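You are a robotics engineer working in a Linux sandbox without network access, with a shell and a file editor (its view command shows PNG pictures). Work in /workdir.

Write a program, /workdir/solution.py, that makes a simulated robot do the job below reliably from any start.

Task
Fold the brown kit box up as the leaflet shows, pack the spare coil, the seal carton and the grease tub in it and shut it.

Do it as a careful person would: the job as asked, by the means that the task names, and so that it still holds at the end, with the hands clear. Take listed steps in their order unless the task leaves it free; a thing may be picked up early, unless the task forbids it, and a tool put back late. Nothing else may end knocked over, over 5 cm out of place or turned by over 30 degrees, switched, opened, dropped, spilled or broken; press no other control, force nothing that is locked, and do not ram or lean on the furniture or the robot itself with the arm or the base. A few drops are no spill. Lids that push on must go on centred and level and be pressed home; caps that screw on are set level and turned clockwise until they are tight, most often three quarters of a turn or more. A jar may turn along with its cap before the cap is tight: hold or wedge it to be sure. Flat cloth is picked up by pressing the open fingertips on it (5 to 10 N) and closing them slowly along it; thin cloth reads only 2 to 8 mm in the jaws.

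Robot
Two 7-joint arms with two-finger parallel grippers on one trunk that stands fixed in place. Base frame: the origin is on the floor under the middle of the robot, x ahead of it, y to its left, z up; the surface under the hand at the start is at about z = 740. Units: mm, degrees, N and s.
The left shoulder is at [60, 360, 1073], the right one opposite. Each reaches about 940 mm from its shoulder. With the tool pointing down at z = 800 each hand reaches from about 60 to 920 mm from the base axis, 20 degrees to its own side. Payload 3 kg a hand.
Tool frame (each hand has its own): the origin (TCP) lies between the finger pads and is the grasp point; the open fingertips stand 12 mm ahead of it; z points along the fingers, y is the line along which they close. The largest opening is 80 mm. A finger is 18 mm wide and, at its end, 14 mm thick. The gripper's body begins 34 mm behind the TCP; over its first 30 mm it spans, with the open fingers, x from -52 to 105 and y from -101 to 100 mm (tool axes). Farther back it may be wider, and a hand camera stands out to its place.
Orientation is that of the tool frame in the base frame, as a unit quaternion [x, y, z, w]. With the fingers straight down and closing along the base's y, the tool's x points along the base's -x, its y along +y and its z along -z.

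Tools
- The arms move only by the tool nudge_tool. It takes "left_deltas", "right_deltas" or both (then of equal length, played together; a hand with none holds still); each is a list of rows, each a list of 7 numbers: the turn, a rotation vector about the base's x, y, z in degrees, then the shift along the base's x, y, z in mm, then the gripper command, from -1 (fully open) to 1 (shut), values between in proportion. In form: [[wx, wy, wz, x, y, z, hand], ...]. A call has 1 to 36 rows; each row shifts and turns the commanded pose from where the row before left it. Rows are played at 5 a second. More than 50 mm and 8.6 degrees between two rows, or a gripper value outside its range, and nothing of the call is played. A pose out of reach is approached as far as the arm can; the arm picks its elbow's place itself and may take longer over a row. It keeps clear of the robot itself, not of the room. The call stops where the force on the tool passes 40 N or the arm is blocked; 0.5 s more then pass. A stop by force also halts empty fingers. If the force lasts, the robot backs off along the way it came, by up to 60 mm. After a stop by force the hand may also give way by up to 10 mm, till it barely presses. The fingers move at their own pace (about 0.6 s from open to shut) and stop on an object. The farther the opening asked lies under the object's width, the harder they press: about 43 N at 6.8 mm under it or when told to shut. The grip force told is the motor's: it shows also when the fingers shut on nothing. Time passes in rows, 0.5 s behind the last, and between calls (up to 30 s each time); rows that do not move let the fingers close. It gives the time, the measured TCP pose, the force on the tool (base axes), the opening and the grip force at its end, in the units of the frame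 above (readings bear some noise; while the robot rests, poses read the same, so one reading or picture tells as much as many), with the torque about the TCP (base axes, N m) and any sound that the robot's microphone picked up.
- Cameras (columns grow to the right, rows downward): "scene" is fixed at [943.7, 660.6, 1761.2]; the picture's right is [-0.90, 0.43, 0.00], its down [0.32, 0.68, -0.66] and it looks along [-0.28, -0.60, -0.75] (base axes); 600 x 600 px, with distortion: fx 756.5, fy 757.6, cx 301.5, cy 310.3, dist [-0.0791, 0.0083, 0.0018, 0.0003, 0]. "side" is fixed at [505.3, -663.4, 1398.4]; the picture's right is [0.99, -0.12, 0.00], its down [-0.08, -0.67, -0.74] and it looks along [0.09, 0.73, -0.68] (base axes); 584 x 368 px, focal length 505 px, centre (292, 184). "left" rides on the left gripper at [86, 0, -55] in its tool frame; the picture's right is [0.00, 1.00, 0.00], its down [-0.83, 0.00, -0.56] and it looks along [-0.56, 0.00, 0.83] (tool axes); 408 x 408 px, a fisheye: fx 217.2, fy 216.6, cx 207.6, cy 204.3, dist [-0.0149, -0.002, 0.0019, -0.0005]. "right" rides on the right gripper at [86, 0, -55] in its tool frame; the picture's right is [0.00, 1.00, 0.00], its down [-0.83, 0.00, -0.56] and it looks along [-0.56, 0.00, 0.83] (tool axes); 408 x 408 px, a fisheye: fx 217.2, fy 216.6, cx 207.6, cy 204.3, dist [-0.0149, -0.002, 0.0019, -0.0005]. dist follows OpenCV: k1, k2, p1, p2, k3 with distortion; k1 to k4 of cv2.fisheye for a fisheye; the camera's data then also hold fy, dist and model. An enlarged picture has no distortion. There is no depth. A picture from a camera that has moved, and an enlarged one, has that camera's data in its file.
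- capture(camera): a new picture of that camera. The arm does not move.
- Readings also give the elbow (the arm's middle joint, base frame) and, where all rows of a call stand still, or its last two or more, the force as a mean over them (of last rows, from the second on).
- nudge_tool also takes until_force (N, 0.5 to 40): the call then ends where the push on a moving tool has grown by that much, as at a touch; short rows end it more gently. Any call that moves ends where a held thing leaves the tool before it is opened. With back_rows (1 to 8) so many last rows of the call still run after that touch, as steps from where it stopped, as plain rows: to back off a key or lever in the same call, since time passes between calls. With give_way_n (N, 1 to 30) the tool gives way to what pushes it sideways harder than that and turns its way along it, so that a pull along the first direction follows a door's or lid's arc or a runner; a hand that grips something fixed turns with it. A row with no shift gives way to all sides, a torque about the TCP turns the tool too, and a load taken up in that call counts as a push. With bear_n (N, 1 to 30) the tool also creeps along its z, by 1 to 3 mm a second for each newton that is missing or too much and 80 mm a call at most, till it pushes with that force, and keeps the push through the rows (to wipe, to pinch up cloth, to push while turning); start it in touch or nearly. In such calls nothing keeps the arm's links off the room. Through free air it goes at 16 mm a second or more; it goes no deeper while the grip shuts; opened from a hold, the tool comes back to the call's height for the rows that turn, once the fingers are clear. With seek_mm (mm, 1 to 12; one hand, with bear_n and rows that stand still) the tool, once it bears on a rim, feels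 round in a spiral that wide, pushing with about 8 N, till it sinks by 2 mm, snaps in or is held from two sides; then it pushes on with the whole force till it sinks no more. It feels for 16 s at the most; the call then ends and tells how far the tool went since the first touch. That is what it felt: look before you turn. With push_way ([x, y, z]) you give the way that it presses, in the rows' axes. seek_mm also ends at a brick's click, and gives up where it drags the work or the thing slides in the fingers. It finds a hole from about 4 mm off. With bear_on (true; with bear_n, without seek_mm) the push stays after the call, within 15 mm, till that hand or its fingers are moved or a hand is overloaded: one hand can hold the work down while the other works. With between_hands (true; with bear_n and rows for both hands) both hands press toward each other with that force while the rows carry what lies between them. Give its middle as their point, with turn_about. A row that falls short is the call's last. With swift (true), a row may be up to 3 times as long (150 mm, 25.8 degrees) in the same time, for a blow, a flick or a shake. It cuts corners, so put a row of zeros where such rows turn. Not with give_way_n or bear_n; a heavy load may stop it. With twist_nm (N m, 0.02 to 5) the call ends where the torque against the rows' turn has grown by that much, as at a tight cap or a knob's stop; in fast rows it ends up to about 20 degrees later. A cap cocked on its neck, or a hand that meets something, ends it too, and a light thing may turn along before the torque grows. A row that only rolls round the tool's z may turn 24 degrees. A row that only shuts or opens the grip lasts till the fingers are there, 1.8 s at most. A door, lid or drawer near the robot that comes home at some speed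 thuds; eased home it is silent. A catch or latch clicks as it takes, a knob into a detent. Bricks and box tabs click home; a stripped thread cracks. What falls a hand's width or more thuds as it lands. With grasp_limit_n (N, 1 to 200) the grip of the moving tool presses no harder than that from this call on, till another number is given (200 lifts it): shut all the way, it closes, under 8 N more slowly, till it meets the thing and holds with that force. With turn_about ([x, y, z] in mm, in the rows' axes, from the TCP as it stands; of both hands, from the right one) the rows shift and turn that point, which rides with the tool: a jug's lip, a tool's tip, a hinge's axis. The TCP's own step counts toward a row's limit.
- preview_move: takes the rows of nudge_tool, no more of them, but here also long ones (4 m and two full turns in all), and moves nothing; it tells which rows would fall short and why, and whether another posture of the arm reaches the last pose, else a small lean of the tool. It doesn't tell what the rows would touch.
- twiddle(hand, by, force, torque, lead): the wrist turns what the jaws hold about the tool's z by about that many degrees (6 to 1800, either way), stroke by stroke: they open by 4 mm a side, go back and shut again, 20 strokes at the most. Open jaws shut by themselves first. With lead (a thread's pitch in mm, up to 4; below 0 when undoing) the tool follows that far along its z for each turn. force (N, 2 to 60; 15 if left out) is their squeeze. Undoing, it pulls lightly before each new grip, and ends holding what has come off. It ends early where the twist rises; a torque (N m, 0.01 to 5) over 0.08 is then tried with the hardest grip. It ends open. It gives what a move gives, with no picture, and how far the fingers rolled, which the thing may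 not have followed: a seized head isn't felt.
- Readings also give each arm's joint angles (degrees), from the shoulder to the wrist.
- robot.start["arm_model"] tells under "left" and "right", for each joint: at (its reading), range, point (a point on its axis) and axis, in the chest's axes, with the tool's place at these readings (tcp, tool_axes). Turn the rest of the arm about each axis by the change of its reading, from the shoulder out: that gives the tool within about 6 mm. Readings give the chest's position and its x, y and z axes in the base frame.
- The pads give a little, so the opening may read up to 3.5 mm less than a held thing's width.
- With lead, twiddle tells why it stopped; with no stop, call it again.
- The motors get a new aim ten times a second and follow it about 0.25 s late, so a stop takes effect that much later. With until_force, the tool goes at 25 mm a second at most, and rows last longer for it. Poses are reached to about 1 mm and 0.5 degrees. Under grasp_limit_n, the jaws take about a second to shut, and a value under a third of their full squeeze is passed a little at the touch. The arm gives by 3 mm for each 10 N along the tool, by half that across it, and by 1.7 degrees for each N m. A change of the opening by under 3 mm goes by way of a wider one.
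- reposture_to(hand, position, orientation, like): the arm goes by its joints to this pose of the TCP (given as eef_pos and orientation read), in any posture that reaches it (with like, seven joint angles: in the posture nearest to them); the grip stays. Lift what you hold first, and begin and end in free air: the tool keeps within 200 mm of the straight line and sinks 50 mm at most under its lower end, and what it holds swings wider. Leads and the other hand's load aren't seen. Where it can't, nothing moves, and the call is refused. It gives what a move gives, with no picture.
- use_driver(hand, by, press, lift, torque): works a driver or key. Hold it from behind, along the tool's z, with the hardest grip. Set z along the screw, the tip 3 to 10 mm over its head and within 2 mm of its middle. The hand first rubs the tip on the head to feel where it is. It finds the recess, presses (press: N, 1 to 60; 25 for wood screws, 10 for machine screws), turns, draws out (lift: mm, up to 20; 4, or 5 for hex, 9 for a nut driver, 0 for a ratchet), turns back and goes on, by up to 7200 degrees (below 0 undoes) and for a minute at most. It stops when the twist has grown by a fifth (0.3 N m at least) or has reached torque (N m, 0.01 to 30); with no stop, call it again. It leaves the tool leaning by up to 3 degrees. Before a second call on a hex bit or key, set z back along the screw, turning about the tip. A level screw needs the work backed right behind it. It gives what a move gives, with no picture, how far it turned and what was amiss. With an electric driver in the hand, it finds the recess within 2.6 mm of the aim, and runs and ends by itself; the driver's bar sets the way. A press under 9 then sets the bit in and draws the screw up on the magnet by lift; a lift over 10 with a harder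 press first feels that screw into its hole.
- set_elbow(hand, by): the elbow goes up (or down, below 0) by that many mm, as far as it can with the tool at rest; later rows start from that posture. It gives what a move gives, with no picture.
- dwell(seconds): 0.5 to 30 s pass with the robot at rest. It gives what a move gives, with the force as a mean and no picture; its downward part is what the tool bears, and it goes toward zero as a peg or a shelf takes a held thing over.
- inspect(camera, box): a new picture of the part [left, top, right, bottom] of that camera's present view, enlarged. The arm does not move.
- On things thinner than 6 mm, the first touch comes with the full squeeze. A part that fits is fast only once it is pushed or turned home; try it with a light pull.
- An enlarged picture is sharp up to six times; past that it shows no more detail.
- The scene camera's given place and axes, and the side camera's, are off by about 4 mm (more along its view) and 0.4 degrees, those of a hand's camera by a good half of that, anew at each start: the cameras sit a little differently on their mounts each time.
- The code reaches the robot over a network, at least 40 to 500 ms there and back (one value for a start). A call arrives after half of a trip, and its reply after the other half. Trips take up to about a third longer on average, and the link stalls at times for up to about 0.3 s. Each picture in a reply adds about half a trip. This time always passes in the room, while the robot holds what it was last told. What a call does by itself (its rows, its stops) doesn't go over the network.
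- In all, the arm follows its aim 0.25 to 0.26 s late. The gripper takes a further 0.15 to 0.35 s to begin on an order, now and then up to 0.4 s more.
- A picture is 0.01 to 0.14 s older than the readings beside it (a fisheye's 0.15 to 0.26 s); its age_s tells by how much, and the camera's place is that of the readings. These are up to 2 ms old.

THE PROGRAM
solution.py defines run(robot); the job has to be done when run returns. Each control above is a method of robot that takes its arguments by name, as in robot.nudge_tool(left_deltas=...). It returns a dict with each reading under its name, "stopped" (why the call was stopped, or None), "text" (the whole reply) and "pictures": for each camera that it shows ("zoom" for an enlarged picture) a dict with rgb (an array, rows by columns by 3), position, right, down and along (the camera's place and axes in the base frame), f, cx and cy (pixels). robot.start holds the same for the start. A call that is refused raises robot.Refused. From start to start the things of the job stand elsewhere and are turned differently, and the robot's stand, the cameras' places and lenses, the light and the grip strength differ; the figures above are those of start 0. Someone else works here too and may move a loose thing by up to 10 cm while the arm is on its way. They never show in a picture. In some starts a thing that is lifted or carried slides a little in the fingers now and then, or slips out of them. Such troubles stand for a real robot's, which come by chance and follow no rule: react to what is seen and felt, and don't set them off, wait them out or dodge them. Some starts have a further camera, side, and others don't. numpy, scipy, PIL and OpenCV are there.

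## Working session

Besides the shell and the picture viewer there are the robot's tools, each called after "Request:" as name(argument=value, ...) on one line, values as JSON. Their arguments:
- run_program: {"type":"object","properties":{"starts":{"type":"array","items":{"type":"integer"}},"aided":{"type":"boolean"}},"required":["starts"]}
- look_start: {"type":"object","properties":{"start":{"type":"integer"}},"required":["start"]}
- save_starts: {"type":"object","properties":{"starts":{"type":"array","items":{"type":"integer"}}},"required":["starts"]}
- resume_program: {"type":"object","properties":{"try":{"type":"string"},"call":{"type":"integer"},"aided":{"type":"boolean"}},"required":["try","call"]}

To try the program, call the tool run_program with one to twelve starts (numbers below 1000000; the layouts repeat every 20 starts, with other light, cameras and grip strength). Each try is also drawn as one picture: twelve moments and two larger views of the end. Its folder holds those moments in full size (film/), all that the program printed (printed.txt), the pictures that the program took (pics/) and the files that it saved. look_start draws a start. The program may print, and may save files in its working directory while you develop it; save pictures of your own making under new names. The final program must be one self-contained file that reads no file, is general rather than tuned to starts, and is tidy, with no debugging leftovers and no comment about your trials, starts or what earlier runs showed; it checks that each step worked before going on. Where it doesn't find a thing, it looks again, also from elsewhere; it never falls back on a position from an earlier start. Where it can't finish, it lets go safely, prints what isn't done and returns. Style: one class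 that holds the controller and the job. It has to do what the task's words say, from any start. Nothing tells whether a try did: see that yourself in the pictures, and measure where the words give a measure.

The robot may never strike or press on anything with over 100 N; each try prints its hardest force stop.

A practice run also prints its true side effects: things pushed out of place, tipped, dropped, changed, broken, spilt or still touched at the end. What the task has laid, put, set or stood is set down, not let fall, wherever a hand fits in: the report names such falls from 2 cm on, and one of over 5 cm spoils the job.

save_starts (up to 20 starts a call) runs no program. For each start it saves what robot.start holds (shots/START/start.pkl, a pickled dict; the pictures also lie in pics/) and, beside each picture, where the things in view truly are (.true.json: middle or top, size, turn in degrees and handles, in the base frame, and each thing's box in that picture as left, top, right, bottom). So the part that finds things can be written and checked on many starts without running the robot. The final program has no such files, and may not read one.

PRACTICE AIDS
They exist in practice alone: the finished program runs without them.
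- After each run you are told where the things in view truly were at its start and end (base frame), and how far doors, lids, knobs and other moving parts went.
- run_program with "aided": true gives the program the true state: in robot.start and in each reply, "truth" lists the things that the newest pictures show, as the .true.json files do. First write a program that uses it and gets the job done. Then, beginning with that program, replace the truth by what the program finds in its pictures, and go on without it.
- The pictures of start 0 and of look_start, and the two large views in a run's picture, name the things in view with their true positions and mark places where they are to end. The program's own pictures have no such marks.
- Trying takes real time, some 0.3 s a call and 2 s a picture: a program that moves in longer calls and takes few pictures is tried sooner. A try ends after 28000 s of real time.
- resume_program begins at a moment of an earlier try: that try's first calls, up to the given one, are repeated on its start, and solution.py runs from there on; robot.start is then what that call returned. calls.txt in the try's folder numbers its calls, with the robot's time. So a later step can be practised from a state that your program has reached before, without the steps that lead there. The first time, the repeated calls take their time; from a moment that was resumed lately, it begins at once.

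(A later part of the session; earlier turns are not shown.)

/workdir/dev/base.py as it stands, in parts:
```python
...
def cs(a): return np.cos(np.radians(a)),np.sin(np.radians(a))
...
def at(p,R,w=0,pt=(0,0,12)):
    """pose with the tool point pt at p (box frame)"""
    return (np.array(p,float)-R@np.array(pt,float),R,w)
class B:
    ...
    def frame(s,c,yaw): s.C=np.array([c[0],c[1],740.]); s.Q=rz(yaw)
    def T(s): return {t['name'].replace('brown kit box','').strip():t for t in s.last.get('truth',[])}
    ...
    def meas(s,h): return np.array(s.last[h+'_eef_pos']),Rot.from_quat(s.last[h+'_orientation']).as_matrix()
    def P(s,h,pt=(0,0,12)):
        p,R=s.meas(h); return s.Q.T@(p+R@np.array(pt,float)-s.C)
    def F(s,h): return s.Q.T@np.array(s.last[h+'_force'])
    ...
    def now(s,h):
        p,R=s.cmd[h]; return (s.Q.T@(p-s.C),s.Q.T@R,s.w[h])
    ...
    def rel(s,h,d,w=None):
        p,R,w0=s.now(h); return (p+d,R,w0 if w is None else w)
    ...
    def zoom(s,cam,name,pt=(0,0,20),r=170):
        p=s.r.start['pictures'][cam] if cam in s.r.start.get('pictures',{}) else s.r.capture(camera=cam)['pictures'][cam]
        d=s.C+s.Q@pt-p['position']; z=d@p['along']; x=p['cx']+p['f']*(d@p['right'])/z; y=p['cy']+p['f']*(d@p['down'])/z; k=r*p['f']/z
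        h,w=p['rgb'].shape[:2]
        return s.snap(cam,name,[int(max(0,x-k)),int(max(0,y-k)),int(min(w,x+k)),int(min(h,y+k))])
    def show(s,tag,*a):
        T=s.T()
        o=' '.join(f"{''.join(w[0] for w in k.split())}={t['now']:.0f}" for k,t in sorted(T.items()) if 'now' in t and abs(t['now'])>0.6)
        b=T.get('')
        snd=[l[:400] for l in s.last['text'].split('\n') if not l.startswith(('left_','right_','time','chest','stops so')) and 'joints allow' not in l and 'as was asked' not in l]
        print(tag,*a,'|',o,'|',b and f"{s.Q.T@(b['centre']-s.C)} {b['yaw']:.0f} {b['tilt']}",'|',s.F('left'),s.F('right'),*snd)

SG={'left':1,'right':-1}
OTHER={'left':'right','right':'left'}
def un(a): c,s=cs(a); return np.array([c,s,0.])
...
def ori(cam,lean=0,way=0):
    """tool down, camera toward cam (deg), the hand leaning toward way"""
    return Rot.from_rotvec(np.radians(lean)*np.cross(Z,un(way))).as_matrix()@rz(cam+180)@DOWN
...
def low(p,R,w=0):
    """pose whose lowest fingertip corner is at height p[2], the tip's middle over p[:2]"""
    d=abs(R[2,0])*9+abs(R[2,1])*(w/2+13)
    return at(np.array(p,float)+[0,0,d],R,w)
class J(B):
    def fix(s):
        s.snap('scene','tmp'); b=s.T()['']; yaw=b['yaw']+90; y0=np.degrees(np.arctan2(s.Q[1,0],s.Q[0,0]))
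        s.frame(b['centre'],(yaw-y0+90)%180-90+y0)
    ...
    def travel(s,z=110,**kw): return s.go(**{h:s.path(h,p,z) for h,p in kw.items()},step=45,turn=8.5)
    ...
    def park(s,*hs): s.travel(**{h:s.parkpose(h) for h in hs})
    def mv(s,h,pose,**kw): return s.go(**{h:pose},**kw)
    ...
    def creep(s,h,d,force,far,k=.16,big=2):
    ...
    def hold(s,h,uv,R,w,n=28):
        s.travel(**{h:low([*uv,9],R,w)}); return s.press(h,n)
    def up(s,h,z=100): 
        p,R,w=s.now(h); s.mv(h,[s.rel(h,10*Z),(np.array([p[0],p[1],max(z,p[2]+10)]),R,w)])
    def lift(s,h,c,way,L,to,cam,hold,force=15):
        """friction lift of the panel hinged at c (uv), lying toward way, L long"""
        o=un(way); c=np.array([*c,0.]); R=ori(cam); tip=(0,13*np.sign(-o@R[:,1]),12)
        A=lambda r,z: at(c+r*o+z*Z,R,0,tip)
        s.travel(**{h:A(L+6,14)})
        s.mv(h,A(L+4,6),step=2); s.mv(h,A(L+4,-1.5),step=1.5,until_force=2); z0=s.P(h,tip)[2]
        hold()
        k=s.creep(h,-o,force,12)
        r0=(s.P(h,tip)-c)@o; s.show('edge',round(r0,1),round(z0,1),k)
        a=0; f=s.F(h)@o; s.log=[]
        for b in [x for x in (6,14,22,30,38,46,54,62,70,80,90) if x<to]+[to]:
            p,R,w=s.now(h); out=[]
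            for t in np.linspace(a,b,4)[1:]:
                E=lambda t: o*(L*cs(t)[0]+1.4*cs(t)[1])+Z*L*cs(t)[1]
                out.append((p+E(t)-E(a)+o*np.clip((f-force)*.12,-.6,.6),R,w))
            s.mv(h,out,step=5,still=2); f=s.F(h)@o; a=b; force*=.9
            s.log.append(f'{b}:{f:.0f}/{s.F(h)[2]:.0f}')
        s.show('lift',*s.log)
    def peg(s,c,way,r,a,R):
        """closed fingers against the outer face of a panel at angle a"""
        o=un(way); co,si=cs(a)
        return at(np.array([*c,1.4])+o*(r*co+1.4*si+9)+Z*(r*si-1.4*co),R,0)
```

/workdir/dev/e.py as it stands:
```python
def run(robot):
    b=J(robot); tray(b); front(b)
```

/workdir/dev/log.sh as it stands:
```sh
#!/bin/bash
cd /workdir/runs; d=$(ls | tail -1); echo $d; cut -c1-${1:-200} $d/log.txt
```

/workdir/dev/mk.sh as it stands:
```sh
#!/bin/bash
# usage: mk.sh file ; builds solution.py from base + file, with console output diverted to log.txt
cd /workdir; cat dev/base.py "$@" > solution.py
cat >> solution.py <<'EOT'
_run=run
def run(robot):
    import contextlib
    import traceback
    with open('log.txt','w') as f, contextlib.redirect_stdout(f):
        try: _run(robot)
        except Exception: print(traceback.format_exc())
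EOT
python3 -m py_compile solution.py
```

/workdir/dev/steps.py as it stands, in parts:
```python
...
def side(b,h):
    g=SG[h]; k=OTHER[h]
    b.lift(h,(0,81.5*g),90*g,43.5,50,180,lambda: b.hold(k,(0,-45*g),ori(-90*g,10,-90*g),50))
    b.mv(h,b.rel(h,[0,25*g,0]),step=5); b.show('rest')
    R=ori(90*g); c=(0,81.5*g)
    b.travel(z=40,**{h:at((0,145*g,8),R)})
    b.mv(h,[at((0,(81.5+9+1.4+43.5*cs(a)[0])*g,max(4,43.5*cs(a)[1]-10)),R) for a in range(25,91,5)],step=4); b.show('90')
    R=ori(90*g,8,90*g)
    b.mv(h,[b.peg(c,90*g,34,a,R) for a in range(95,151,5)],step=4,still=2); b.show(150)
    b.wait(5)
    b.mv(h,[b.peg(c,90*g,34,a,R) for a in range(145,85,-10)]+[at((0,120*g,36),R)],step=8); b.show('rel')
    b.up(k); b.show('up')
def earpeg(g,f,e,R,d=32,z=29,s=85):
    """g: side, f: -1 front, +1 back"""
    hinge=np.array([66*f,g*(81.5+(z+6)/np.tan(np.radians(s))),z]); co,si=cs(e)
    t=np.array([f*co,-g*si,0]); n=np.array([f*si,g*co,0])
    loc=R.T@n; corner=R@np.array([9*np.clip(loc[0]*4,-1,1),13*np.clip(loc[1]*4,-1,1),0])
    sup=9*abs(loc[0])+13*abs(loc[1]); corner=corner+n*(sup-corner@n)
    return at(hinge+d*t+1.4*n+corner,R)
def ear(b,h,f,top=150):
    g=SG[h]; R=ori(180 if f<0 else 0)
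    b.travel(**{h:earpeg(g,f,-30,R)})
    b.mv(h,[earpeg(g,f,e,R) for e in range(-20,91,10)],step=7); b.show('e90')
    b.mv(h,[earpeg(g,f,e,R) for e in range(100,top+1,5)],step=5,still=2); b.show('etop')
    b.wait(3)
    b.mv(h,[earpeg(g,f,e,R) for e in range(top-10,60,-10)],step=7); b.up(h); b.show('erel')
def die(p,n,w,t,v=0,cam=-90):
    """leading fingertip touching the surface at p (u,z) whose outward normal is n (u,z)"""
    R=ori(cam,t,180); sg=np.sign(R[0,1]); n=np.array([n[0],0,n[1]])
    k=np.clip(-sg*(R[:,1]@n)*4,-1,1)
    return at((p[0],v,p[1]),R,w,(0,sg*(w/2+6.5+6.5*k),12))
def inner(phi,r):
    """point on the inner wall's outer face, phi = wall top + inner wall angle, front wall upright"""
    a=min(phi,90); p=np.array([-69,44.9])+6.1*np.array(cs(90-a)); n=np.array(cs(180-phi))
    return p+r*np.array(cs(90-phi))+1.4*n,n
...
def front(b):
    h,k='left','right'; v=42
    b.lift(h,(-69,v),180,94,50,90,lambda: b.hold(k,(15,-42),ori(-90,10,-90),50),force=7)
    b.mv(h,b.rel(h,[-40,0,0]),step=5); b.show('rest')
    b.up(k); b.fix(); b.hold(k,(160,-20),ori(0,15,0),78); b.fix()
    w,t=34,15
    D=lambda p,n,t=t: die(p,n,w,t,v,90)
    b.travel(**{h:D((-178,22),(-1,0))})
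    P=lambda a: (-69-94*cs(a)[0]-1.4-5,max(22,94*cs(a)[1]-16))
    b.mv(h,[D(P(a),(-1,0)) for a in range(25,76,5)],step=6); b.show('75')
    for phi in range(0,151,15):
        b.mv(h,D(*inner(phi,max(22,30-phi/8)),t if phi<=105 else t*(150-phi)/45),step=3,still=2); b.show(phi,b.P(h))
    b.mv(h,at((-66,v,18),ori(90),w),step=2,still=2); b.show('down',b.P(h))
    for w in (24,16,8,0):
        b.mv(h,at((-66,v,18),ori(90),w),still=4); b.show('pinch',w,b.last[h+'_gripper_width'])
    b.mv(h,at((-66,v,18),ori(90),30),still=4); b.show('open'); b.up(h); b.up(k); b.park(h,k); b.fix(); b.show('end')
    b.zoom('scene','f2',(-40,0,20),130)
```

View /workdir/runs/031_start0/f2.png

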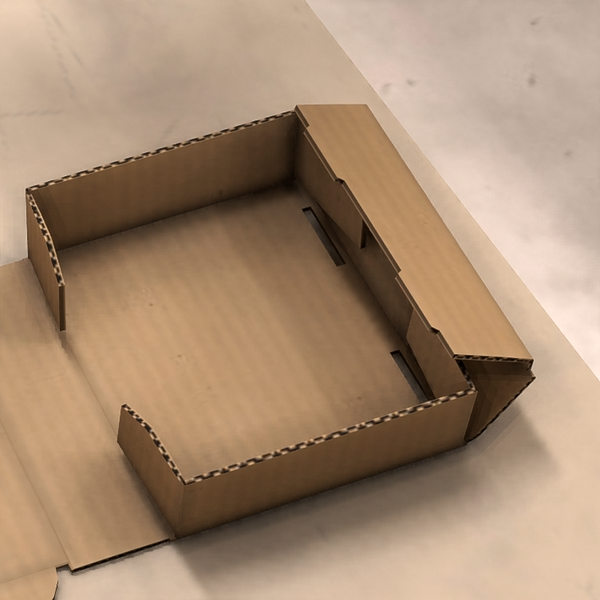

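```bash
cd /workdir; python3 - <<'EOT'
s=open('/workdir/dev/base.py').read()
s=s.replace("s.F('left'),s.F('right'),*snd)","s.F('left'),s.F('right'),*[f'err{h[0]}{e}' for h in H for e in [s.Q.T@(s.meas(h)[0]-s.cmd[h][0])] if np.hypot(*e[:2])>2.5],*snd)")
s=s.replace("""p,R,w=s.now(h); s.mv(h,[s.rel(h,10*Z),(np.array([p[0],p[1],max(z,p[2]+10)]),R,w)])""","""p,R,w=s.now(h); s.mv(h,[s.rel(h,k*Z) for k in (2,4,7,11,18)]+[(np.array([p[0],p[1],max(z,p[2]+18)]),R,w)])""")
s=s.replace("w,n=28)","w,n=25)").replace("hold,force=15)","hold,force=14)")
open('/workdir/dev/base.py','w').write(s)
s=open('/workdir/dev/steps.py').read()
s=s.replace("for a in range(95,151,5)],step=4,still=2); b.show(150)","for a in range(95,166,5)],step=4,still=2); b.show(165)").replace("range(145,85,-10)","range(160,85,-10)")
s=s.replace("d=32,z=29,s=85","d=32,z=29,s=88")
s=s.replace("""    b.mv(h,[earpeg(g,f,e,R) for e in range(100,top+1,5)],step=5,still=2); b.show('etop')""","""    b.mv(h,[earpeg(g,f,e,R) for e in range(100,top+1,5)],step=5,still=2); b.show('etop',b.P('left'),b.P('right'))""")
s=s.replace("earpeg(g,f,-30,R)","earpeg(g,f,-45,R)").replace("range(-20,91,10)","range(-40,91,10)")
s=s.replace("""    b.mv(h,at((-66,v,18),ori(90),30),still=4); b.show('open')""","""    b.up(k); b.travel(**{k:low((-65,-50,56),ori(-90,10,-90))})
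    for n in (4,10,20,30): b.creep(k,-Z,n,12,.3,2); b.show('top',n,b.P(k))
    b.up(k)
    b.mv(h,at((-66,v,18),ori(90),30),still=4); b.show('open')""")
open('/workdir/dev/steps.py','w').write(s)
EOT
dev/mk.sh dev/steps.py dev/e.py
```

```text
(no output)
```

Request:
run_program(starts=[0], aided=true)

```text
start 0: the program ran to its end; ended at 498 s after 238 calls; force stops 0; side effects: none; picture: runs/032_start0/film.png
truly, at the start (base frame, mm): brown kit box middle [551.0, -33.0, 741.0], turned -101.0 degrees; spare coil middle [527.0, 181.0, 754.0], turned 120.0 degrees; brown kit box inside top [553.0, -34.0, 743.0], turned -101.0 degrees; seal carton middle [693.0, 196.0, 753.0], turned 73.0 degrees; grease tub middle [635.0, -268.0, 754.0], turned 151.0 degrees; brown kit box right side middle [530.0, -134.0, 741.0], turned to 0.0 degrees (shut 90.0, open 0.0); brown kit box right back ear middle [619.0, -152.0, 741.0], turned to 0.0 degrees (shut 90.0, open 0.0); brown kit box right front ear middle [440.0, -116.0, 741.0], turned to -0.0 degrees (shut 90.0, open 0.0); brown kit box right lid wing middle [708.0, -160.0, 741.0], turned to 0.0 degrees (shut 90.0, open 0.0); locating ring middle [538.0, 402.0, 745.0], turned 90.0 degrees; sprue bush middle [628.0, 407.0, 761.0], turned -90.0 degrees; brown kit box left front ear middle [481.0, 86.0, 741.0], turned to -0.0 degrees (shut 90.0, open 0.0); brown kit box back wall middle [640.0, -51.0, 741.0], turned to -0.0 degrees (shut 90.0, open 0.0); brown kit box left side middle [572.0, 68.0, 741.0], turned to 0.0 degrees (shut 90.0, open 0.0); spacer block middle [443.0, 457.0, 757.0], turned -90.0 degrees; lifting eye middle [688.0, 407.0, 773.0], turned -90.0 degrees
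truly, at the end (base frame, mm): brown kit box middle [484.0, -22.0, 741.0], turned -94.0 degrees; spare coil middle [527.0, 181.0, 754.0], turned 120.0 degrees; brown kit box inside top [486.0, -22.0, 743.0], turned -94.0 degrees; seal carton middle [693.0, 196.0, 753.0], turned 73.0 degrees; grease tub middle [635.0, -268.0, 754.0], turned 151.0 degrees; locating ring middle [538.0, 402.0, 745.0], turned 90.0 degrees; spacer block middle [443.0, 457.0, 757.0], turned -90.0 degrees; brown kit box right side middle [478.0, -105.0, 763.0], turned to 85.6 degrees (shut 90.0, open 0.0); core insert middle [538.0, 465.0, 751.0], turned -90.0 degrees; sprue bush middle [628.0, 407.0, 761.0], turned -90.0 degrees; brown kit box right front ear middle [411.0, -73.0, 765.0], turned to 81.2 degrees (shut 90.0, open 0.0); spacer block middle [443.0, 527.0, 757.0], turned -90.0 degrees; brown kit box right back ear middle [548.0, -86.0, 765.0], turned to 83.9 degrees (shut 90.0, open 0.0); brown kit box left side middle [490.0, 62.0, 763.0], turned to 84.5 degrees (shut 90.0, open 0.0); guide pillar middle [628.0, 467.0, 761.0], turned -90.0 degrees; lifting eye middle [688.0, 407.0, 773.0], turned -90.0 degrees
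truly, parts that move: brown kit box right side turns from 90 (shut) to 0 (open) degrees: 0 at the start, 0 to 156.3 on the way, 85.6 at the end; brown kit box right back ear turns from 90 (shut) to 0 (open) degrees: 0 at the start, -64.7 to 148.4 on the way, 83.9 at the end; brown kit box right front ear turns from 90 (shut) to 0 (open) degrees: -0 at the start, -63.1 to 142.9 on the way, 81.2 at the end; brown kit box right lid wing turns from 90 (shut) to 0 (open) degrees: 0 at the start, 0 to 0.3 on the way, 0.3 at the end; brown kit box left front ear turns from 90 (shut) to 0 (open) degrees: -0 at the start, -63.4 to 156.6 on the way, 90.3 at the end; brown kit box back wall turns from 90 (shut) to 0 (open) degrees: -0 at the start, -0.4 to 0.2 on the way, -0 at the end; brown kit box left side turns from 90 (shut) to 0 (open) degrees: 0 at the start, 0 to 157.4 on the way, 84.5 at the end; brown kit box left back ear turns from 90 (shut) to 0 (open) degrees: 0 at the start, -68.1 to 146.1 on the way, 83.8 at the end
```

```bash
cd /workdir; dev/log.sh 260 | grep -v '^e90\|^up\|^90 |\|^edge\|^rest'
```

```text
032_start0
dragged [477. -20. 740.] |  | [0. 0. 2.] -95 0 | [-0.   0.5 -0.1] [-0.5  0.6 -0.2]
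lift 6:10/-1 14:11/-2 22:13/-0 30:10/1 38:9/2 46:8/3 50:8/4 | rs=53 | [1.9 1.2 1. ] -95 0 | [-4.7  4.7 23.7] [ 1.3 -8.1  4. ]
165 | rbe=-39 rfe=-39 rs=150 | [2.9 1.3 1. ] -95 0 | [-2.1  4.2 22.4] [ -1.8 -10.8  15.7] errl[2.4 0.7 9.8] errr[-0.4 -2.5  6.6]
rel | rbe=-35 rfe=-34 rs=91 | [2.9 1.3 1. ] -95 0 | [-3.1  3.9 22.2] [0.1 0.5 0.6] errl[2.6 0.6 9.8]
lift 6:13/-0 14:13/-1 22:10/-0 30:8/-0 38:11/4 46:7/3 50:7/3 | ls=54 rbe=-35 rfe=-34 rs=91 | [ 2.1 -0.8  1. ] -94 0 | [0.1 7.1 2.5] [-3.8 -5.8 25.7]
165 | lbe=-49 lfe=-49 ls=153 rbe=-35 rfe=-34 rs=91 | [ 3.1 -0.7  1. ] -95 0 | [-3.9  9.5 15. ] [-2.7 -5.7 25.4] errr[2.8 0.5 9.6]
rel | lbe=-37 lfe=-35 ls=92 rbe=-35 rfe=-34 rs=91 | [ 3.1 -0.7  1. ] -95 0 | [-0.2 -0.7 -0.1] [-2.  -4.3 25.3] errr[3.  0.7 9.7]
etop [-45.3  53.7  28.1] [165.7   1.7   4.6] | lfe=157 ls=85 rbe=-35 | [ 4.2 -2.6  2. ] -93 0 | [-0.2  0.4  0.2] [ 4.  -3.5 17.5] errr[4.6 0.9 9.2]
erel | lbe=-37 lfe=90 ls=83 rbe=-35 | [ 4.2 -2.6  2. ] -94 0 | [-0.8  0.5  0.5] [ 2.5 -2.8 17.2] errr[4.5 1.  9.2]
etop [48.9 52.2 28.1] [-114.     0.2    3.3] | lbe=146 lfe=90 ls=84 rfe=-34 rs=91 | [0. 0. 2.] -94 0 | [ 1.2 -0.1 -0.5] [-2.7 -5.4 20.6]
erel | lbe=84 lfe=90 ls=84 rfe=-34 rs=91 | [0. 0. 2.] -94 0 | [0.3 0.2 0.4] [-2.1 -5.9 20.6]
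etop [162.   -1.8   4.6] [-49.2 -52.1  30.2] | lfe=90 rfe=143 rs=85 | [ 2.1 -0.9  1. ] -94 0 | [-0.4  4.  16.5] [0.2 1.  1.3] errl[ 1.6 -2.   9.6]
erel | lbe=84 rbe=-34 rfe=82 rs=85 | [ 2.1 -0.9  1. ] -94 0 | [-0.3  4.4 16.6] [-0.   0.3  0.1] errl[ 1.6 -2.1  9.6] errr[-2.6  0.5 -0.2]
etop [-115.3   -1.5    3.2] [ 49.3 -53.3  30.1] | lbe=84 lfe=90 rbe=148 rfe=82 rs=86 | [0. 0. 2.] -94 0 | [-3.5  4.1 18.8] [1.1 0.4 0. ]
erel | lbe=84 lfe=90 ls=84 rbe=86 rfe=82 rs=85 | [1.  0.1 2. ] -94 0 | [-2.6  4.8 19.1] [ 0.4 -0.1 -0.5]
tray | ls=84 rbe=86 rfe=82 rs=85 | [0. 0. 2.] -94 0 | [-0.2 -0.6  0.4] [0.1 0.1 0.4] errr[ 1.5 -2.2 -0.4]
lift 6:5/-0 14:4/-1 22:3/-1 30:4/0 38:6/4 46:4/2 50:-1/-1 | fw=10 iw=-1 lbe=84 lfe=90 ls=84 rbe=84 rfe=82 rs=85 wt=-1 | [2.9 2.2 1. ] -94 0 | [ 0.9  0.2 -0.6] [ 0.3 -2.8 24.3] errr[ 2.   2.  10.5]
75 | fw=10 iw=-1 lbe=84 lfe=90 rbe=84 wt=-1 | [1.  0.1 2. ] -94 0 | [1.2 0.4 0.7] [-6.9 -2.6 26.3]
0 [-98.9  41.7  71. ] | fw=10 iw=-1 lfe=90 rbe=84 rfe=82 wt=-1 | [1.  0.1 2. ] -94 0 | [-0.4  0.8 -0.1] [-6.6 -1.9 24.6]
15 [-90.7  41.8  68.8] | fw=10 iw=-1 lfe=90 rbe=84 rfe=82 wt=-1 | [1.  0.1 2. ] -94 0 | [-0.4 -0.7 -0.6] [-6.6 -2.7 25.4]
30 [-84.4  42.2  65.3] | fw=10 iw=-1 lfe=90 ls=84 rbe=84 rfe=82 wt=-1 | [1.  0.1 2. ] -94 0 | [ 0.4  0.3 -0.1] [-6.5 -1.  25.3]
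45 [-76.6  42.7  60.4] | fw=10 iw=-1 lfe=90 ls=84 rbe=84 rfe=82 wt=-1 | [1.  0.1 2. ] -94 0 | [ 0.  -0.2  0.3] [-6.5 -2.5 26.1]
60 [-73.8  41.2  52.4] | fw=10 iw=-1 lfe=90 ls=84 rbe=84 rfe=82 wt=-1 | [1.  0.1 2. ] -94 0 | [0.6 0.9 0.6] [-6.8 -2.1 25.2]
75 [-64.4  42.7  47.7] | fw=10 iw=-1 lfe=90 ls=84 rbe=84 rfe=82 wt=-1 | [1.  0.1 2. ] -94 0 | [-0.5  0.8  0.1] [-6.3 -1.6 24.7]
90 [-57.6  40.7  42.4] | fw=10 iw=-1 lfe=90 ls=84 rbe=84 rfe=82 wt=-1 | [1.  0.1 2. ] -94 0 | [ 0.1 -0.5  0. ] [-5.9 -2.3 25.3]
105 [-58.   42.4  35.7] | fw=10 iw=-1 lfe=90 ls=84 rbe=84 rfe=82 wt=-1 | [1.  0.1 2. ] -94 0 | [-0.7  0.3 -0.1] [-4.3 -1.3 24.5]
120 [-61.3  42.1  32.3] | fw=10 iw=-1 lfe=90 ls=84 rbe=84 rfe=82 wt=-1 | [1.  0.1 2. ] -94 0 | [ 0.3  0.3 -0.5] [-6.6 -1.7 26.4]
135 [-63.6  41.3  28.4] | fw=10 iw=-1 lfe=90 ls=84 rbe=84 rfe=82 wt=-1 | [1.  0.1 2. ] -94 0 | [ 0.4 -0.1  0.8] [-5.3 -2.4 25.5]
150 [-67.5  42.   26.8] | fw=10 iw=-1 lfe=90 ls=84 rbe=84 rfe=82 wt=-1 | [1.  0.1 2. ] -94 0 | [-0.2 -0.   0.1] [-5.7 -1.3 25.2]
down [-65.5  42.9  18.4] | fw=10 iw=-1 lfe=90 ls=84 rbe=84 rfe=82 wt=-1 | [1.  0.1 2. ] -94 0 | [-0.2 -0.2  0.2] [-5.3 -1.7 24.3]
pinch 24 24.2 | fw=10 iw=-1 lfe=90 ls=84 rbe=84 rfe=82 wt=-1 | [1.  0.1 2. ] -94 0 | [-0.1  0.4  0.8] [-5.4 -1.1 24.6]
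pinch 16 16.2 | fw=10 iw=-1 lfe=90 ls=84 rbe=84 rfe=82 wt=-1 | [1.  0.1 2. ] -94 0 | [-0.1 -0.3  0.2] [-4.8 -1.5 24.5]
pinch 8 8.1 | fw=10 iw=-1 lfe=90 ls=84 rbe=84 rfe=82 wt=-1 | [1.  0.1 2. ] -94 0 | [ 0.9 -0.7 -0.2] [-5.6 -1.6 25.2]
pinch 0 2.6 | fw=10 iw=-1 lfe=90 ls=84 rbe=84 rfe=82 wt=-1 | [1.  0.1 2. ] -94 0 | [2.4 0.3 1.3] [-5.  -1.4 24.4]
top 4 [-64.5 -50.2  46.6] | fw=10 iw=-1 lbe=84 lfe=90 ls=84 rbe=84 rfe=82 rs=85 wt=-1 | [0. 0. 1.] -94 0 | [ 0.  -0.2  2.5] [ 0.  -0.7  0.8]
top 10 [-64.6 -49.4  45.7] | fw=10 iw=-1 lbe=84 lfe=90 ls=84 rbe=84 rfe=82 rs=86 wt=-1 | [0. 0. 1.] -94 0 | [ 0.2 -1.   2.4] [-0.4  0.9  9.1]
top 20 [-64.  -48.1  44.5] | fw=10 iw=-1 lbe=84 lfe=90 ls=85 rbe=84 rfe=82 rs=88 wt=-1 | [0. 0. 1.] -94 0 | [ 0.2 -0.6  1.5] [-2.4 -1.4 19.7]
top 30 [-63.9 -47.7  43.9] | fw=10 iw=-1 lbe=84 lfe=90 ls=85 rbe=84 rfe=82 rs=88 wt=-1 | [0. 0. 2.] -94 0 | [ 1.  -1.7  0. ] [-2.  -1.7 26.6]
open | fw=10 iw=-1 lbe=84 lfe=90 ls=84 rbe=84 rfe=81 rs=86 wt=-1 | [0. 0. 1.] -94 0 | [ 0.3  0.7 -0.2] [0.4 0.1 0.2]
end | ls=84 rbe=84 rfe=81 rs=86 | [0. 0. 1.] -94 0 | [-0.4 -0.  -0.6] [1.  0.9 1.1] errl[ 2.8 -1.8  0. ]
```

```bash
cd /workdir; grep -n capture runs/032_start0/calls.txt | cut -d: -f2 | tr '\n' ';'
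cat >> dev/steps.py <<'EOT'
def nudge_side(b,h,a=95):
    g=SG[h]; R=ori(90*g,8,90*g); c=(0,81.5*g)
    b.travel(**{h:b.peg(c,90*g,34,65,R)})
    b.mv(h,b.peg(c,90*g,34,a,R),step=3,still=2); b.show('in')
    b.mv(h,b.peg(c,90*g,34,65,R),step=6); b.up(h); b.show('side')
def shove(b,h,c,way,L,a0,to,R,tip,deep=12,z0=1.5):
    """face of the finger against the raised edge"""
    o=un(way); c=np.array([*c,0.])
    A=lambda r,z: at(c+r*o+z*Z,R,0,tip)
    b.mv(h,[b.rel(h,o*(L+8-(b.P(h,tip)-c)@o)),A(L+8,10),A(L+5,z0)],step=8)
    b.mv(h,A(L+4,z0),step=.5); b.show('low',b.P(h,tip))
    b.creep(h,-o,5,14,.25,2); r=(b.P(h,tip)-c)@o; b.show('touch',round(r,1))
    for a in range(a0,to+1,5):
        b.mv(h,A(L*cs(a)[0]-1,max(z0,L*cs(a)[1]-deep)),step=3,still=2); b.show(a)
def front(b):
    h,k='left','right'; v=42
    b.lift(h,(-69,v),180,94,38,90,lambda: b.hold(k,(15,-42),ori(-90,10,-90),50),force=7)
    b.mv(h,b.rel(h,[-30,0,0]),step=5); b.show('rest')
    R=ori(90); shove(b,h,(-69,v),180,94,15,60,R,(0,13*np.sign(R[0,1]),12),deep=16)
    b.mv(h,b.rel(h,[-55,0,0]),step=6); b.show('rest')
    b.up(k); b.fix(); b.hold(k,(160,-20),ori(0,15,0),78); b.fix()
    roll(b)
def roll(b):
    h,k='left','right'; v=42
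    w,t=34,15
    D=lambda p,n,t=t: die(p,n,w,t,v,90)
    b.travel(**{h:D((-178,22),(-1,0))})
    P=lambda a: (-69-94*cs(a)[0]-1.4-5,max(22,94*cs(a)[1]-16))
    b.mv(h,[D(P(a),(-1,0)) for a in range(25,76,5)],step=6); b.show('75')
    for phi in range(0,151,15):
        b.mv(h,D(*inner(phi,max(22,30-phi/8)),t if phi<=105 else t*(150-phi)/45),step=3,still=2); b.show(phi,b.P(h))
    b.mv(h,at((-66,v,18),ori(90),w),step=2,still=2); b.show('down',b.P(h))
    for w in (24,16,8,0):
        b.mv(h,at((-66,v,18),ori(90),w),still=4); b.show('pinch',w,b.last[h+'_gripper_width'])
    b.up(k); b.travel(**{k:low((-65,-50,56),ori(-90,10,-90))})
    for n in (4,10,20,30): b.creep(k,-Z,n,12,.3,2); b.show('top',n,b.P(k))
    b.up(k)
    b.mv(h,at((-66,v,18),ori(90),30),still=4); b.show('open'); b.up(h); b.park(h,k); b.fix(); b.show('end')
    b.zoom('scene','f2',(-40,0,20),130)
EOT
cat > dev/e.py <<'EOT'
def run(robot):
    b=J(robot); b.frame([484,-22],-4); b.w={'left':0,'right':0}; b.fix(); b.show('resumed')
    for h in H:
        k=OTHER[h]; b.hold(k,(160,0),ori(0,10,0),78,20); nudge_side(b,h); b.up(k); b.park(h,k); b.fix()
    front(b)
EOT
dev/mk.sh dev/steps.py dev/e.py
```

```text
14 24.0 s capture;49 100.3 s capture;85 176.7 s capture;104 222.1 s capture;118 259.2 s capture;136 301.0 s capture;150 338.2 s capture;180 389.4 s capture;190 404.3 s capture;237 497.0 s capture;
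```

```bash
cd /workdir; ls; ls dev; cat dev/base.py
```

```text
__pycache__
dev
pics
runs
shots
solution.py
start0
base.py
cam.py
e.py
e1.py
fk.py
log.sh
mk.sh
mont.py
over.py
steps.py
import numpy as np, cv2, pickle
from scipy.spatial.transform import Rotation as Rot
np.set_printoptions(precision=1,suppress=True,linewidth=200)
DOWN=np.array([[-1.,0,0],[0,1,0],[0,0,-1]])
def rx(a): return Rot.from_euler('x',a,degrees=True).as_matrix()
def ry(a): return Rot.from_euler('y',a,degrees=True).as_matrix()
def rz(a): return Rot.from_euler('z',a,degrees=True).as_matrix()
def cs(a): return np.cos(np.radians(a)),np.sin(np.radians(a))
H=('left','right')
def at(p,R,w=0,pt=(0,0,12)):
    """pose with the tool point pt at p (box frame)"""
    return (np.array(p,float)-R@np.array(pt,float),R,w)
class B:
    bad=0
    def __init__(s,robot):
        s.r=robot; s.last=robot.start; s.C=np.zeros(3); s.Q=np.eye(3); s.cmd={}; s.w={h:s.last[h+'_gripper_width'] if s.last[h+'_gripper_width']<78 else 80 for h in H}
        for h in H: s.sync(h)
    def frame(s,c,yaw): s.C=np.array([c[0],c[1],740.]); s.Q=rz(yaw)
    def T(s): return {t['name'].replace('brown kit box','').strip():t for t in s.last.get('truth',[])}
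    def trueframe(s):
        T=s.T(); b=T['']; yaw=b['yaw']+90
        ax=[(np.degrees(np.arctan2(t['pivot'][1]-b['centre'][1],t['pivot'][0]-b['centre'][0]))) for k,t in T.items() if k=='lid flap']
        s.frame(b['centre'],yaw)
    def meas(s,h): return np.array(s.last[h+'_eef_pos']),Rot.from_quat(s.last[h+'_orientation']).as_matrix()
    def P(s,h,pt=(0,0,12)):
        p,R=s.meas(h); return s.Q.T@(p+R@np.array(pt,float)-s.C)
    def F(s,h): return s.Q.T@np.array(s.last[h+'_force'])
    def sync(s,h,k=1):
        p,R=s.meas(h); f=R.T@np.array(s.last[h+'_force'])
        if np.linalg.norm(f)>2.5: p=p-R@(f*[.15,.15,.3])
        if k<1:
            p0,R0=s.cmd[h]
            if np.linalg.norm(f)>2.5: return
            p=p0+k*(p-p0); R=Rot.from_rotvec(k*Rot.from_matrix(R@R0.T).as_rotvec()).as_matrix()@R0
        s.cmd[h]=(p,R)
    def now(s,h):
        p,R=s.cmd[h]; return (s.Q.T@(p-s.C),s.Q.T@R,s.w[h])
    def go(s,left=None,right=None,step=40,turn=8,still=0,**kw):
        t={h:(v if isinstance(v,list) else [v]) for h,v in zip(H,(left,right)) if v is not None}
        rows={h:[] for h in t}; cur={h:(*s.cmd[h],s.w[h]) for h in t}; trail={h:[] for h in t}
        for k in range(max(map(len,t.values()))):
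            D={}; n=1
            for h,v in t.items():
                p,R,w=v[min(k,len(v)-1)]; p=s.C+s.Q@p; R=s.Q@R; p0,R0,w0=cur[h]
                r=np.degrees(Rot.from_matrix(R@R0.T).as_rotvec()); D[h]=(r,p-p0,w0,w); cur[h]=(p,R,w)
                n=max(n,int(np.ceil(np.linalg.norm(r)/turn)),int(np.ceil(np.linalg.norm(p-p0)/step)))
            for h,(r,d,w0,w) in D.items():
                rows[h]+=[[*map(float,r/n),*map(float,d/n),float(1-w/40)] for i in range(n)]
        for h in t: rows[h]+=[[0]*6+[rows[h][-1][6]]]*still
        N=len(rows[h])
        for k in range(0,N,36):
            s.last=s.r.nudge_tool(**{h+'_deltas':rows[h][k:k+36] for h in t},**kw)
            if s.last['stopped'] or 'out of reach' in s.last['text']: break
        bad=s.last['stopped'] or 'out of reach' in s.last['text']
        for h in t:
            s.w[h]=cur[h][2]
            if bad or 'bear_n' in kw or 'give_way_n' in kw: s.sync(h)
            else:
                s.cmd[h]=cur[h][:2]; d=[x for x in np.linalg.norm(np.array(rows[h])[:,3:6],axis=1) if x>0]
                if d: s.sync(h,.6 if len(d)>1 and max(d[-3:])<2.6 else .2)
        if bad and 'as was asked' not in (s.last['stopped'] or ''): s.show('!!',*[s.P(h) for h in t],N); s.bad+=1; assert s.bad<3
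        return not bad
    def rel(s,h,d,w=None):
        p,R,w0=s.now(h); return (p+d,R,w0 if w is None else w)
    def bear(s,h,n,rows=4):
        s.go(**{h:s.now(h)},still=rows-1,bear_n=n,bear_on=True)
    def wait(s,t): s.last=s.r.dwell(seconds=t)
    def snap(s,cam,name,box=None):
        r=s.r.capture(camera=cam) if box is None else s.r.inspect(camera=cam,box=box)
        p=list(r['pictures'].values())[0]
        pickle.dump((p,r.get('truth')),open(name+'.pkl','wb'))
        cv2.imwrite(name+'.png',p['rgb'][:,:,::-1])
        if 'truth' in r: s.last['truth']=r['truth']
        return p
    def zoom(s,cam,name,pt=(0,0,20),r=170):
        p=s.r.start['pictures'][cam] if cam in s.r.start.get('pictures',{}) else s.r.capture(camera=cam)['pictures'][cam]
        d=s.C+s.Q@pt-p['position']; z=d@p['along']; x=p['cx']+p['f']*(d@p['right'])/z; y=p['cy']+p['f']*(d@p['down'])/z; k=r*p['f']/z
        h,w=p['rgb'].shape[:2]
        return s.snap(cam,name,[int(max(0,x-k)),int(max(0,y-k)),int(min(w,x+k)),int(min(h,y+k))])
    def show(s,tag,*a):
        T=s.T()
        o=' '.join(f"{''.join(w[0] for w in k.split())}={t['now']:.0f}" for k,t in sorted(T.items()) if 'now' in t and abs(t['now'])>0.6)
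        b=T.get('')
        snd=[l[:400] for l in s.last['text'].split('\n') if not l.startswith(('left_','right_','time','chest','stops so')) and 'joints allow' not in l and 'as was asked' not in l]
        print(tag,*a,'|',o,'|',b and f"{s.Q.T@(b['centre']-s.C)} {b['yaw']:.0f} {b['tilt']}",'|',s.F('left'),s.F('right'),*[f'err{h[0]}{e}' for h in H for e in [s.Q.T@(s.meas(h)[0]-s.cmd[h][0])] if np.hypot(*e[:2])>2.5],*snd)

SG={'left':1,'right':-1}
OTHER={'left':'right','right':'left'}
def un(a): c,s=cs(a); return np.array([c,s,0.])
Z=np.array([0,0,1.])
def ori(cam,lean=0,way=0):
    """tool down, camera toward cam (deg), the hand leaning toward way"""
    return Rot.from_rotvec(np.radians(lean)*np.cross(Z,un(way))).as_matrix()@rz(cam+180)@DOWN
def split(h,R):
    ax=np.cross(Z,-R[:,2]); n=np.linalg.norm(ax); t=ax/(n+1e-12)*np.arctan2(n,-R[2,2])
    x=Rot.from_rotvec(-t).apply(R[:,0]); mid=-57*SG[h]
    return t,(np.degrees(np.arctan2(x[1],x[0]))+180-mid+180)%360-180+mid
def low(p,R,w=0):
    """pose whose lowest fingertip corner is at height p[2], the tip's middle over p[:2]"""
    d=abs(R[2,0])*9+abs(R[2,1])*(w/2+13)
    return at(np.array(p,float)+[0,0,d],R,w)
class J(B):
    def fix(s):
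        s.snap('scene','tmp'); b=s.T()['']; yaw=b['yaw']+90; y0=np.degrees(np.arctan2(s.Q[1,0],s.Q[0,0]))
        s.frame(b['centre'],(yaw-y0+90)%180-90+y0)
    def path(s,h,pose,z=110):
        p0,R0,w0=s.now(h); p,R,w=pose
        t0,y0=split(h,s.Q@R0); t1,y1=split(h,s.Q@R)
        a=np.array([p0[0],p0[1],max(z,p0[2])]); b=np.array([p[0],p[1],max(z,p[2])])
        out=[(a,R0,w0)] if p0[2]<z-1 else []
        n=int(max(abs(y1-y0)/7.5,np.linalg.norm(b-a)/42,np.degrees(np.linalg.norm(t1-t0))/3))+1
        for k in np.linspace(0,1,n+1)[1:]:
            out.append((a+k*(b-a),s.Q.T@Rot.from_rotvec(t0+k*(t1-t0)).as_matrix()@rz(y0+k*(y1-y0))@DOWN,w))
        return out+[pose]
    def travel(s,z=110,**kw): return s.go(**{h:s.path(h,p,z) for h,p in kw.items()},step=45,turn=8.5)
    def parkpose(s,h): return (s.Q.T@(np.array([450,300*SG[h],920.])-s.C),s.Q.T@ori(90*SG[h]),s.w[h])
    def park(s,*hs): s.travel(**{h:s.parkpose(h) for h in hs})
    def mv(s,h,pose,**kw): return s.go(**{h:pose},**kw)
    def press(s,h,n,depth=12):
        s.mv(h,s.rel(h,-depth*Z),step=2,until_force=3)
        for k in range(4):
            s.mv(h,s.now(h),still=1)
            f=s.F(h)[2]
            if f>n-2: break
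            s.mv(h,s.rel(h,-(n-f)*.33*Z),step=3)
        return f
    def creep(s,h,d,force,far,k=.16,big=2):
        gone=0; n=0
        s.mv(h,s.now(h),still=1)
        while gone<far:
            f=-s.F(h)@d
            if f>force*.88: break
            x=min(big,max(.3,(force-f)*k)); gone+=x; n+=1
            s.mv(h,s.rel(h,d*x),step=.55,still=2)
        return n
    def hold(s,h,uv,R,w,n=25):
        s.travel(**{h:low([*uv,9],R,w)}); return s.press(h,n)
    def up(s,h,z=100): 
        p,R,w=s.now(h); s.mv(h,[s.rel(h,k*Z) for k in (2,4,7,11,18)]+[(np.array([p[0],p[1],max(z,p[2]+18)]),R,w)])
    def lift(s,h,c,way,L,to,cam,hold,force=14):
        """friction lift of the panel hinged at c (uv), lying toward way, L long"""
        o=un(way); c=np.array([*c,0.]); R=ori(cam); tip=(0,13*np.sign(-o@R[:,1]),12)
        A=lambda r,z: at(c+r*o+z*Z,R,0,tip)
        s.travel(**{h:A(L+6,14)})
        s.mv(h,A(L+4,6),step=2); s.mv(h,A(L+4,-1.5),step=1.5,until_force=2); z0=s.P(h,tip)[2]
        hold()
        k=s.creep(h,-o,force,12)
        r0=(s.P(h,tip)-c)@o; s.show('edge',round(r0,1),round(z0,1),k)
        a=0; f=s.F(h)@o; s.log=[]
        for b in [x for x in (6,14,22,30,38,46,54,62,70,80,90) if x<to]+[to]:
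            p,R,w=s.now(h); out=[]
            for t in np.linspace(a,b,4)[1:]:
                E=lambda t: o*(L*cs(t)[0]+1.4*cs(t)[1])+Z*L*cs(t)[1]
                out.append((p+E(t)-E(a)+o*np.clip((f-force)*.12,-.6,.6),R,w))
            s.mv(h,out,step=5,still=2); f=s.F(h)@o; a=b; force*=.9
            s.log.append(f'{b}:{f:.0f}/{s.F(h)[2]:.0f}')
        s.show('lift',*s.log)
    def peg(s,c,way,r,a,R):
        """closed fingers against the outer face of a panel at angle a"""
        o=un(way); co,si=cs(a)
        return at(np.array([*c,1.4])+o*(r*co+1.4*si+9)+Z*(r*si-1.4*co),R,0)
```

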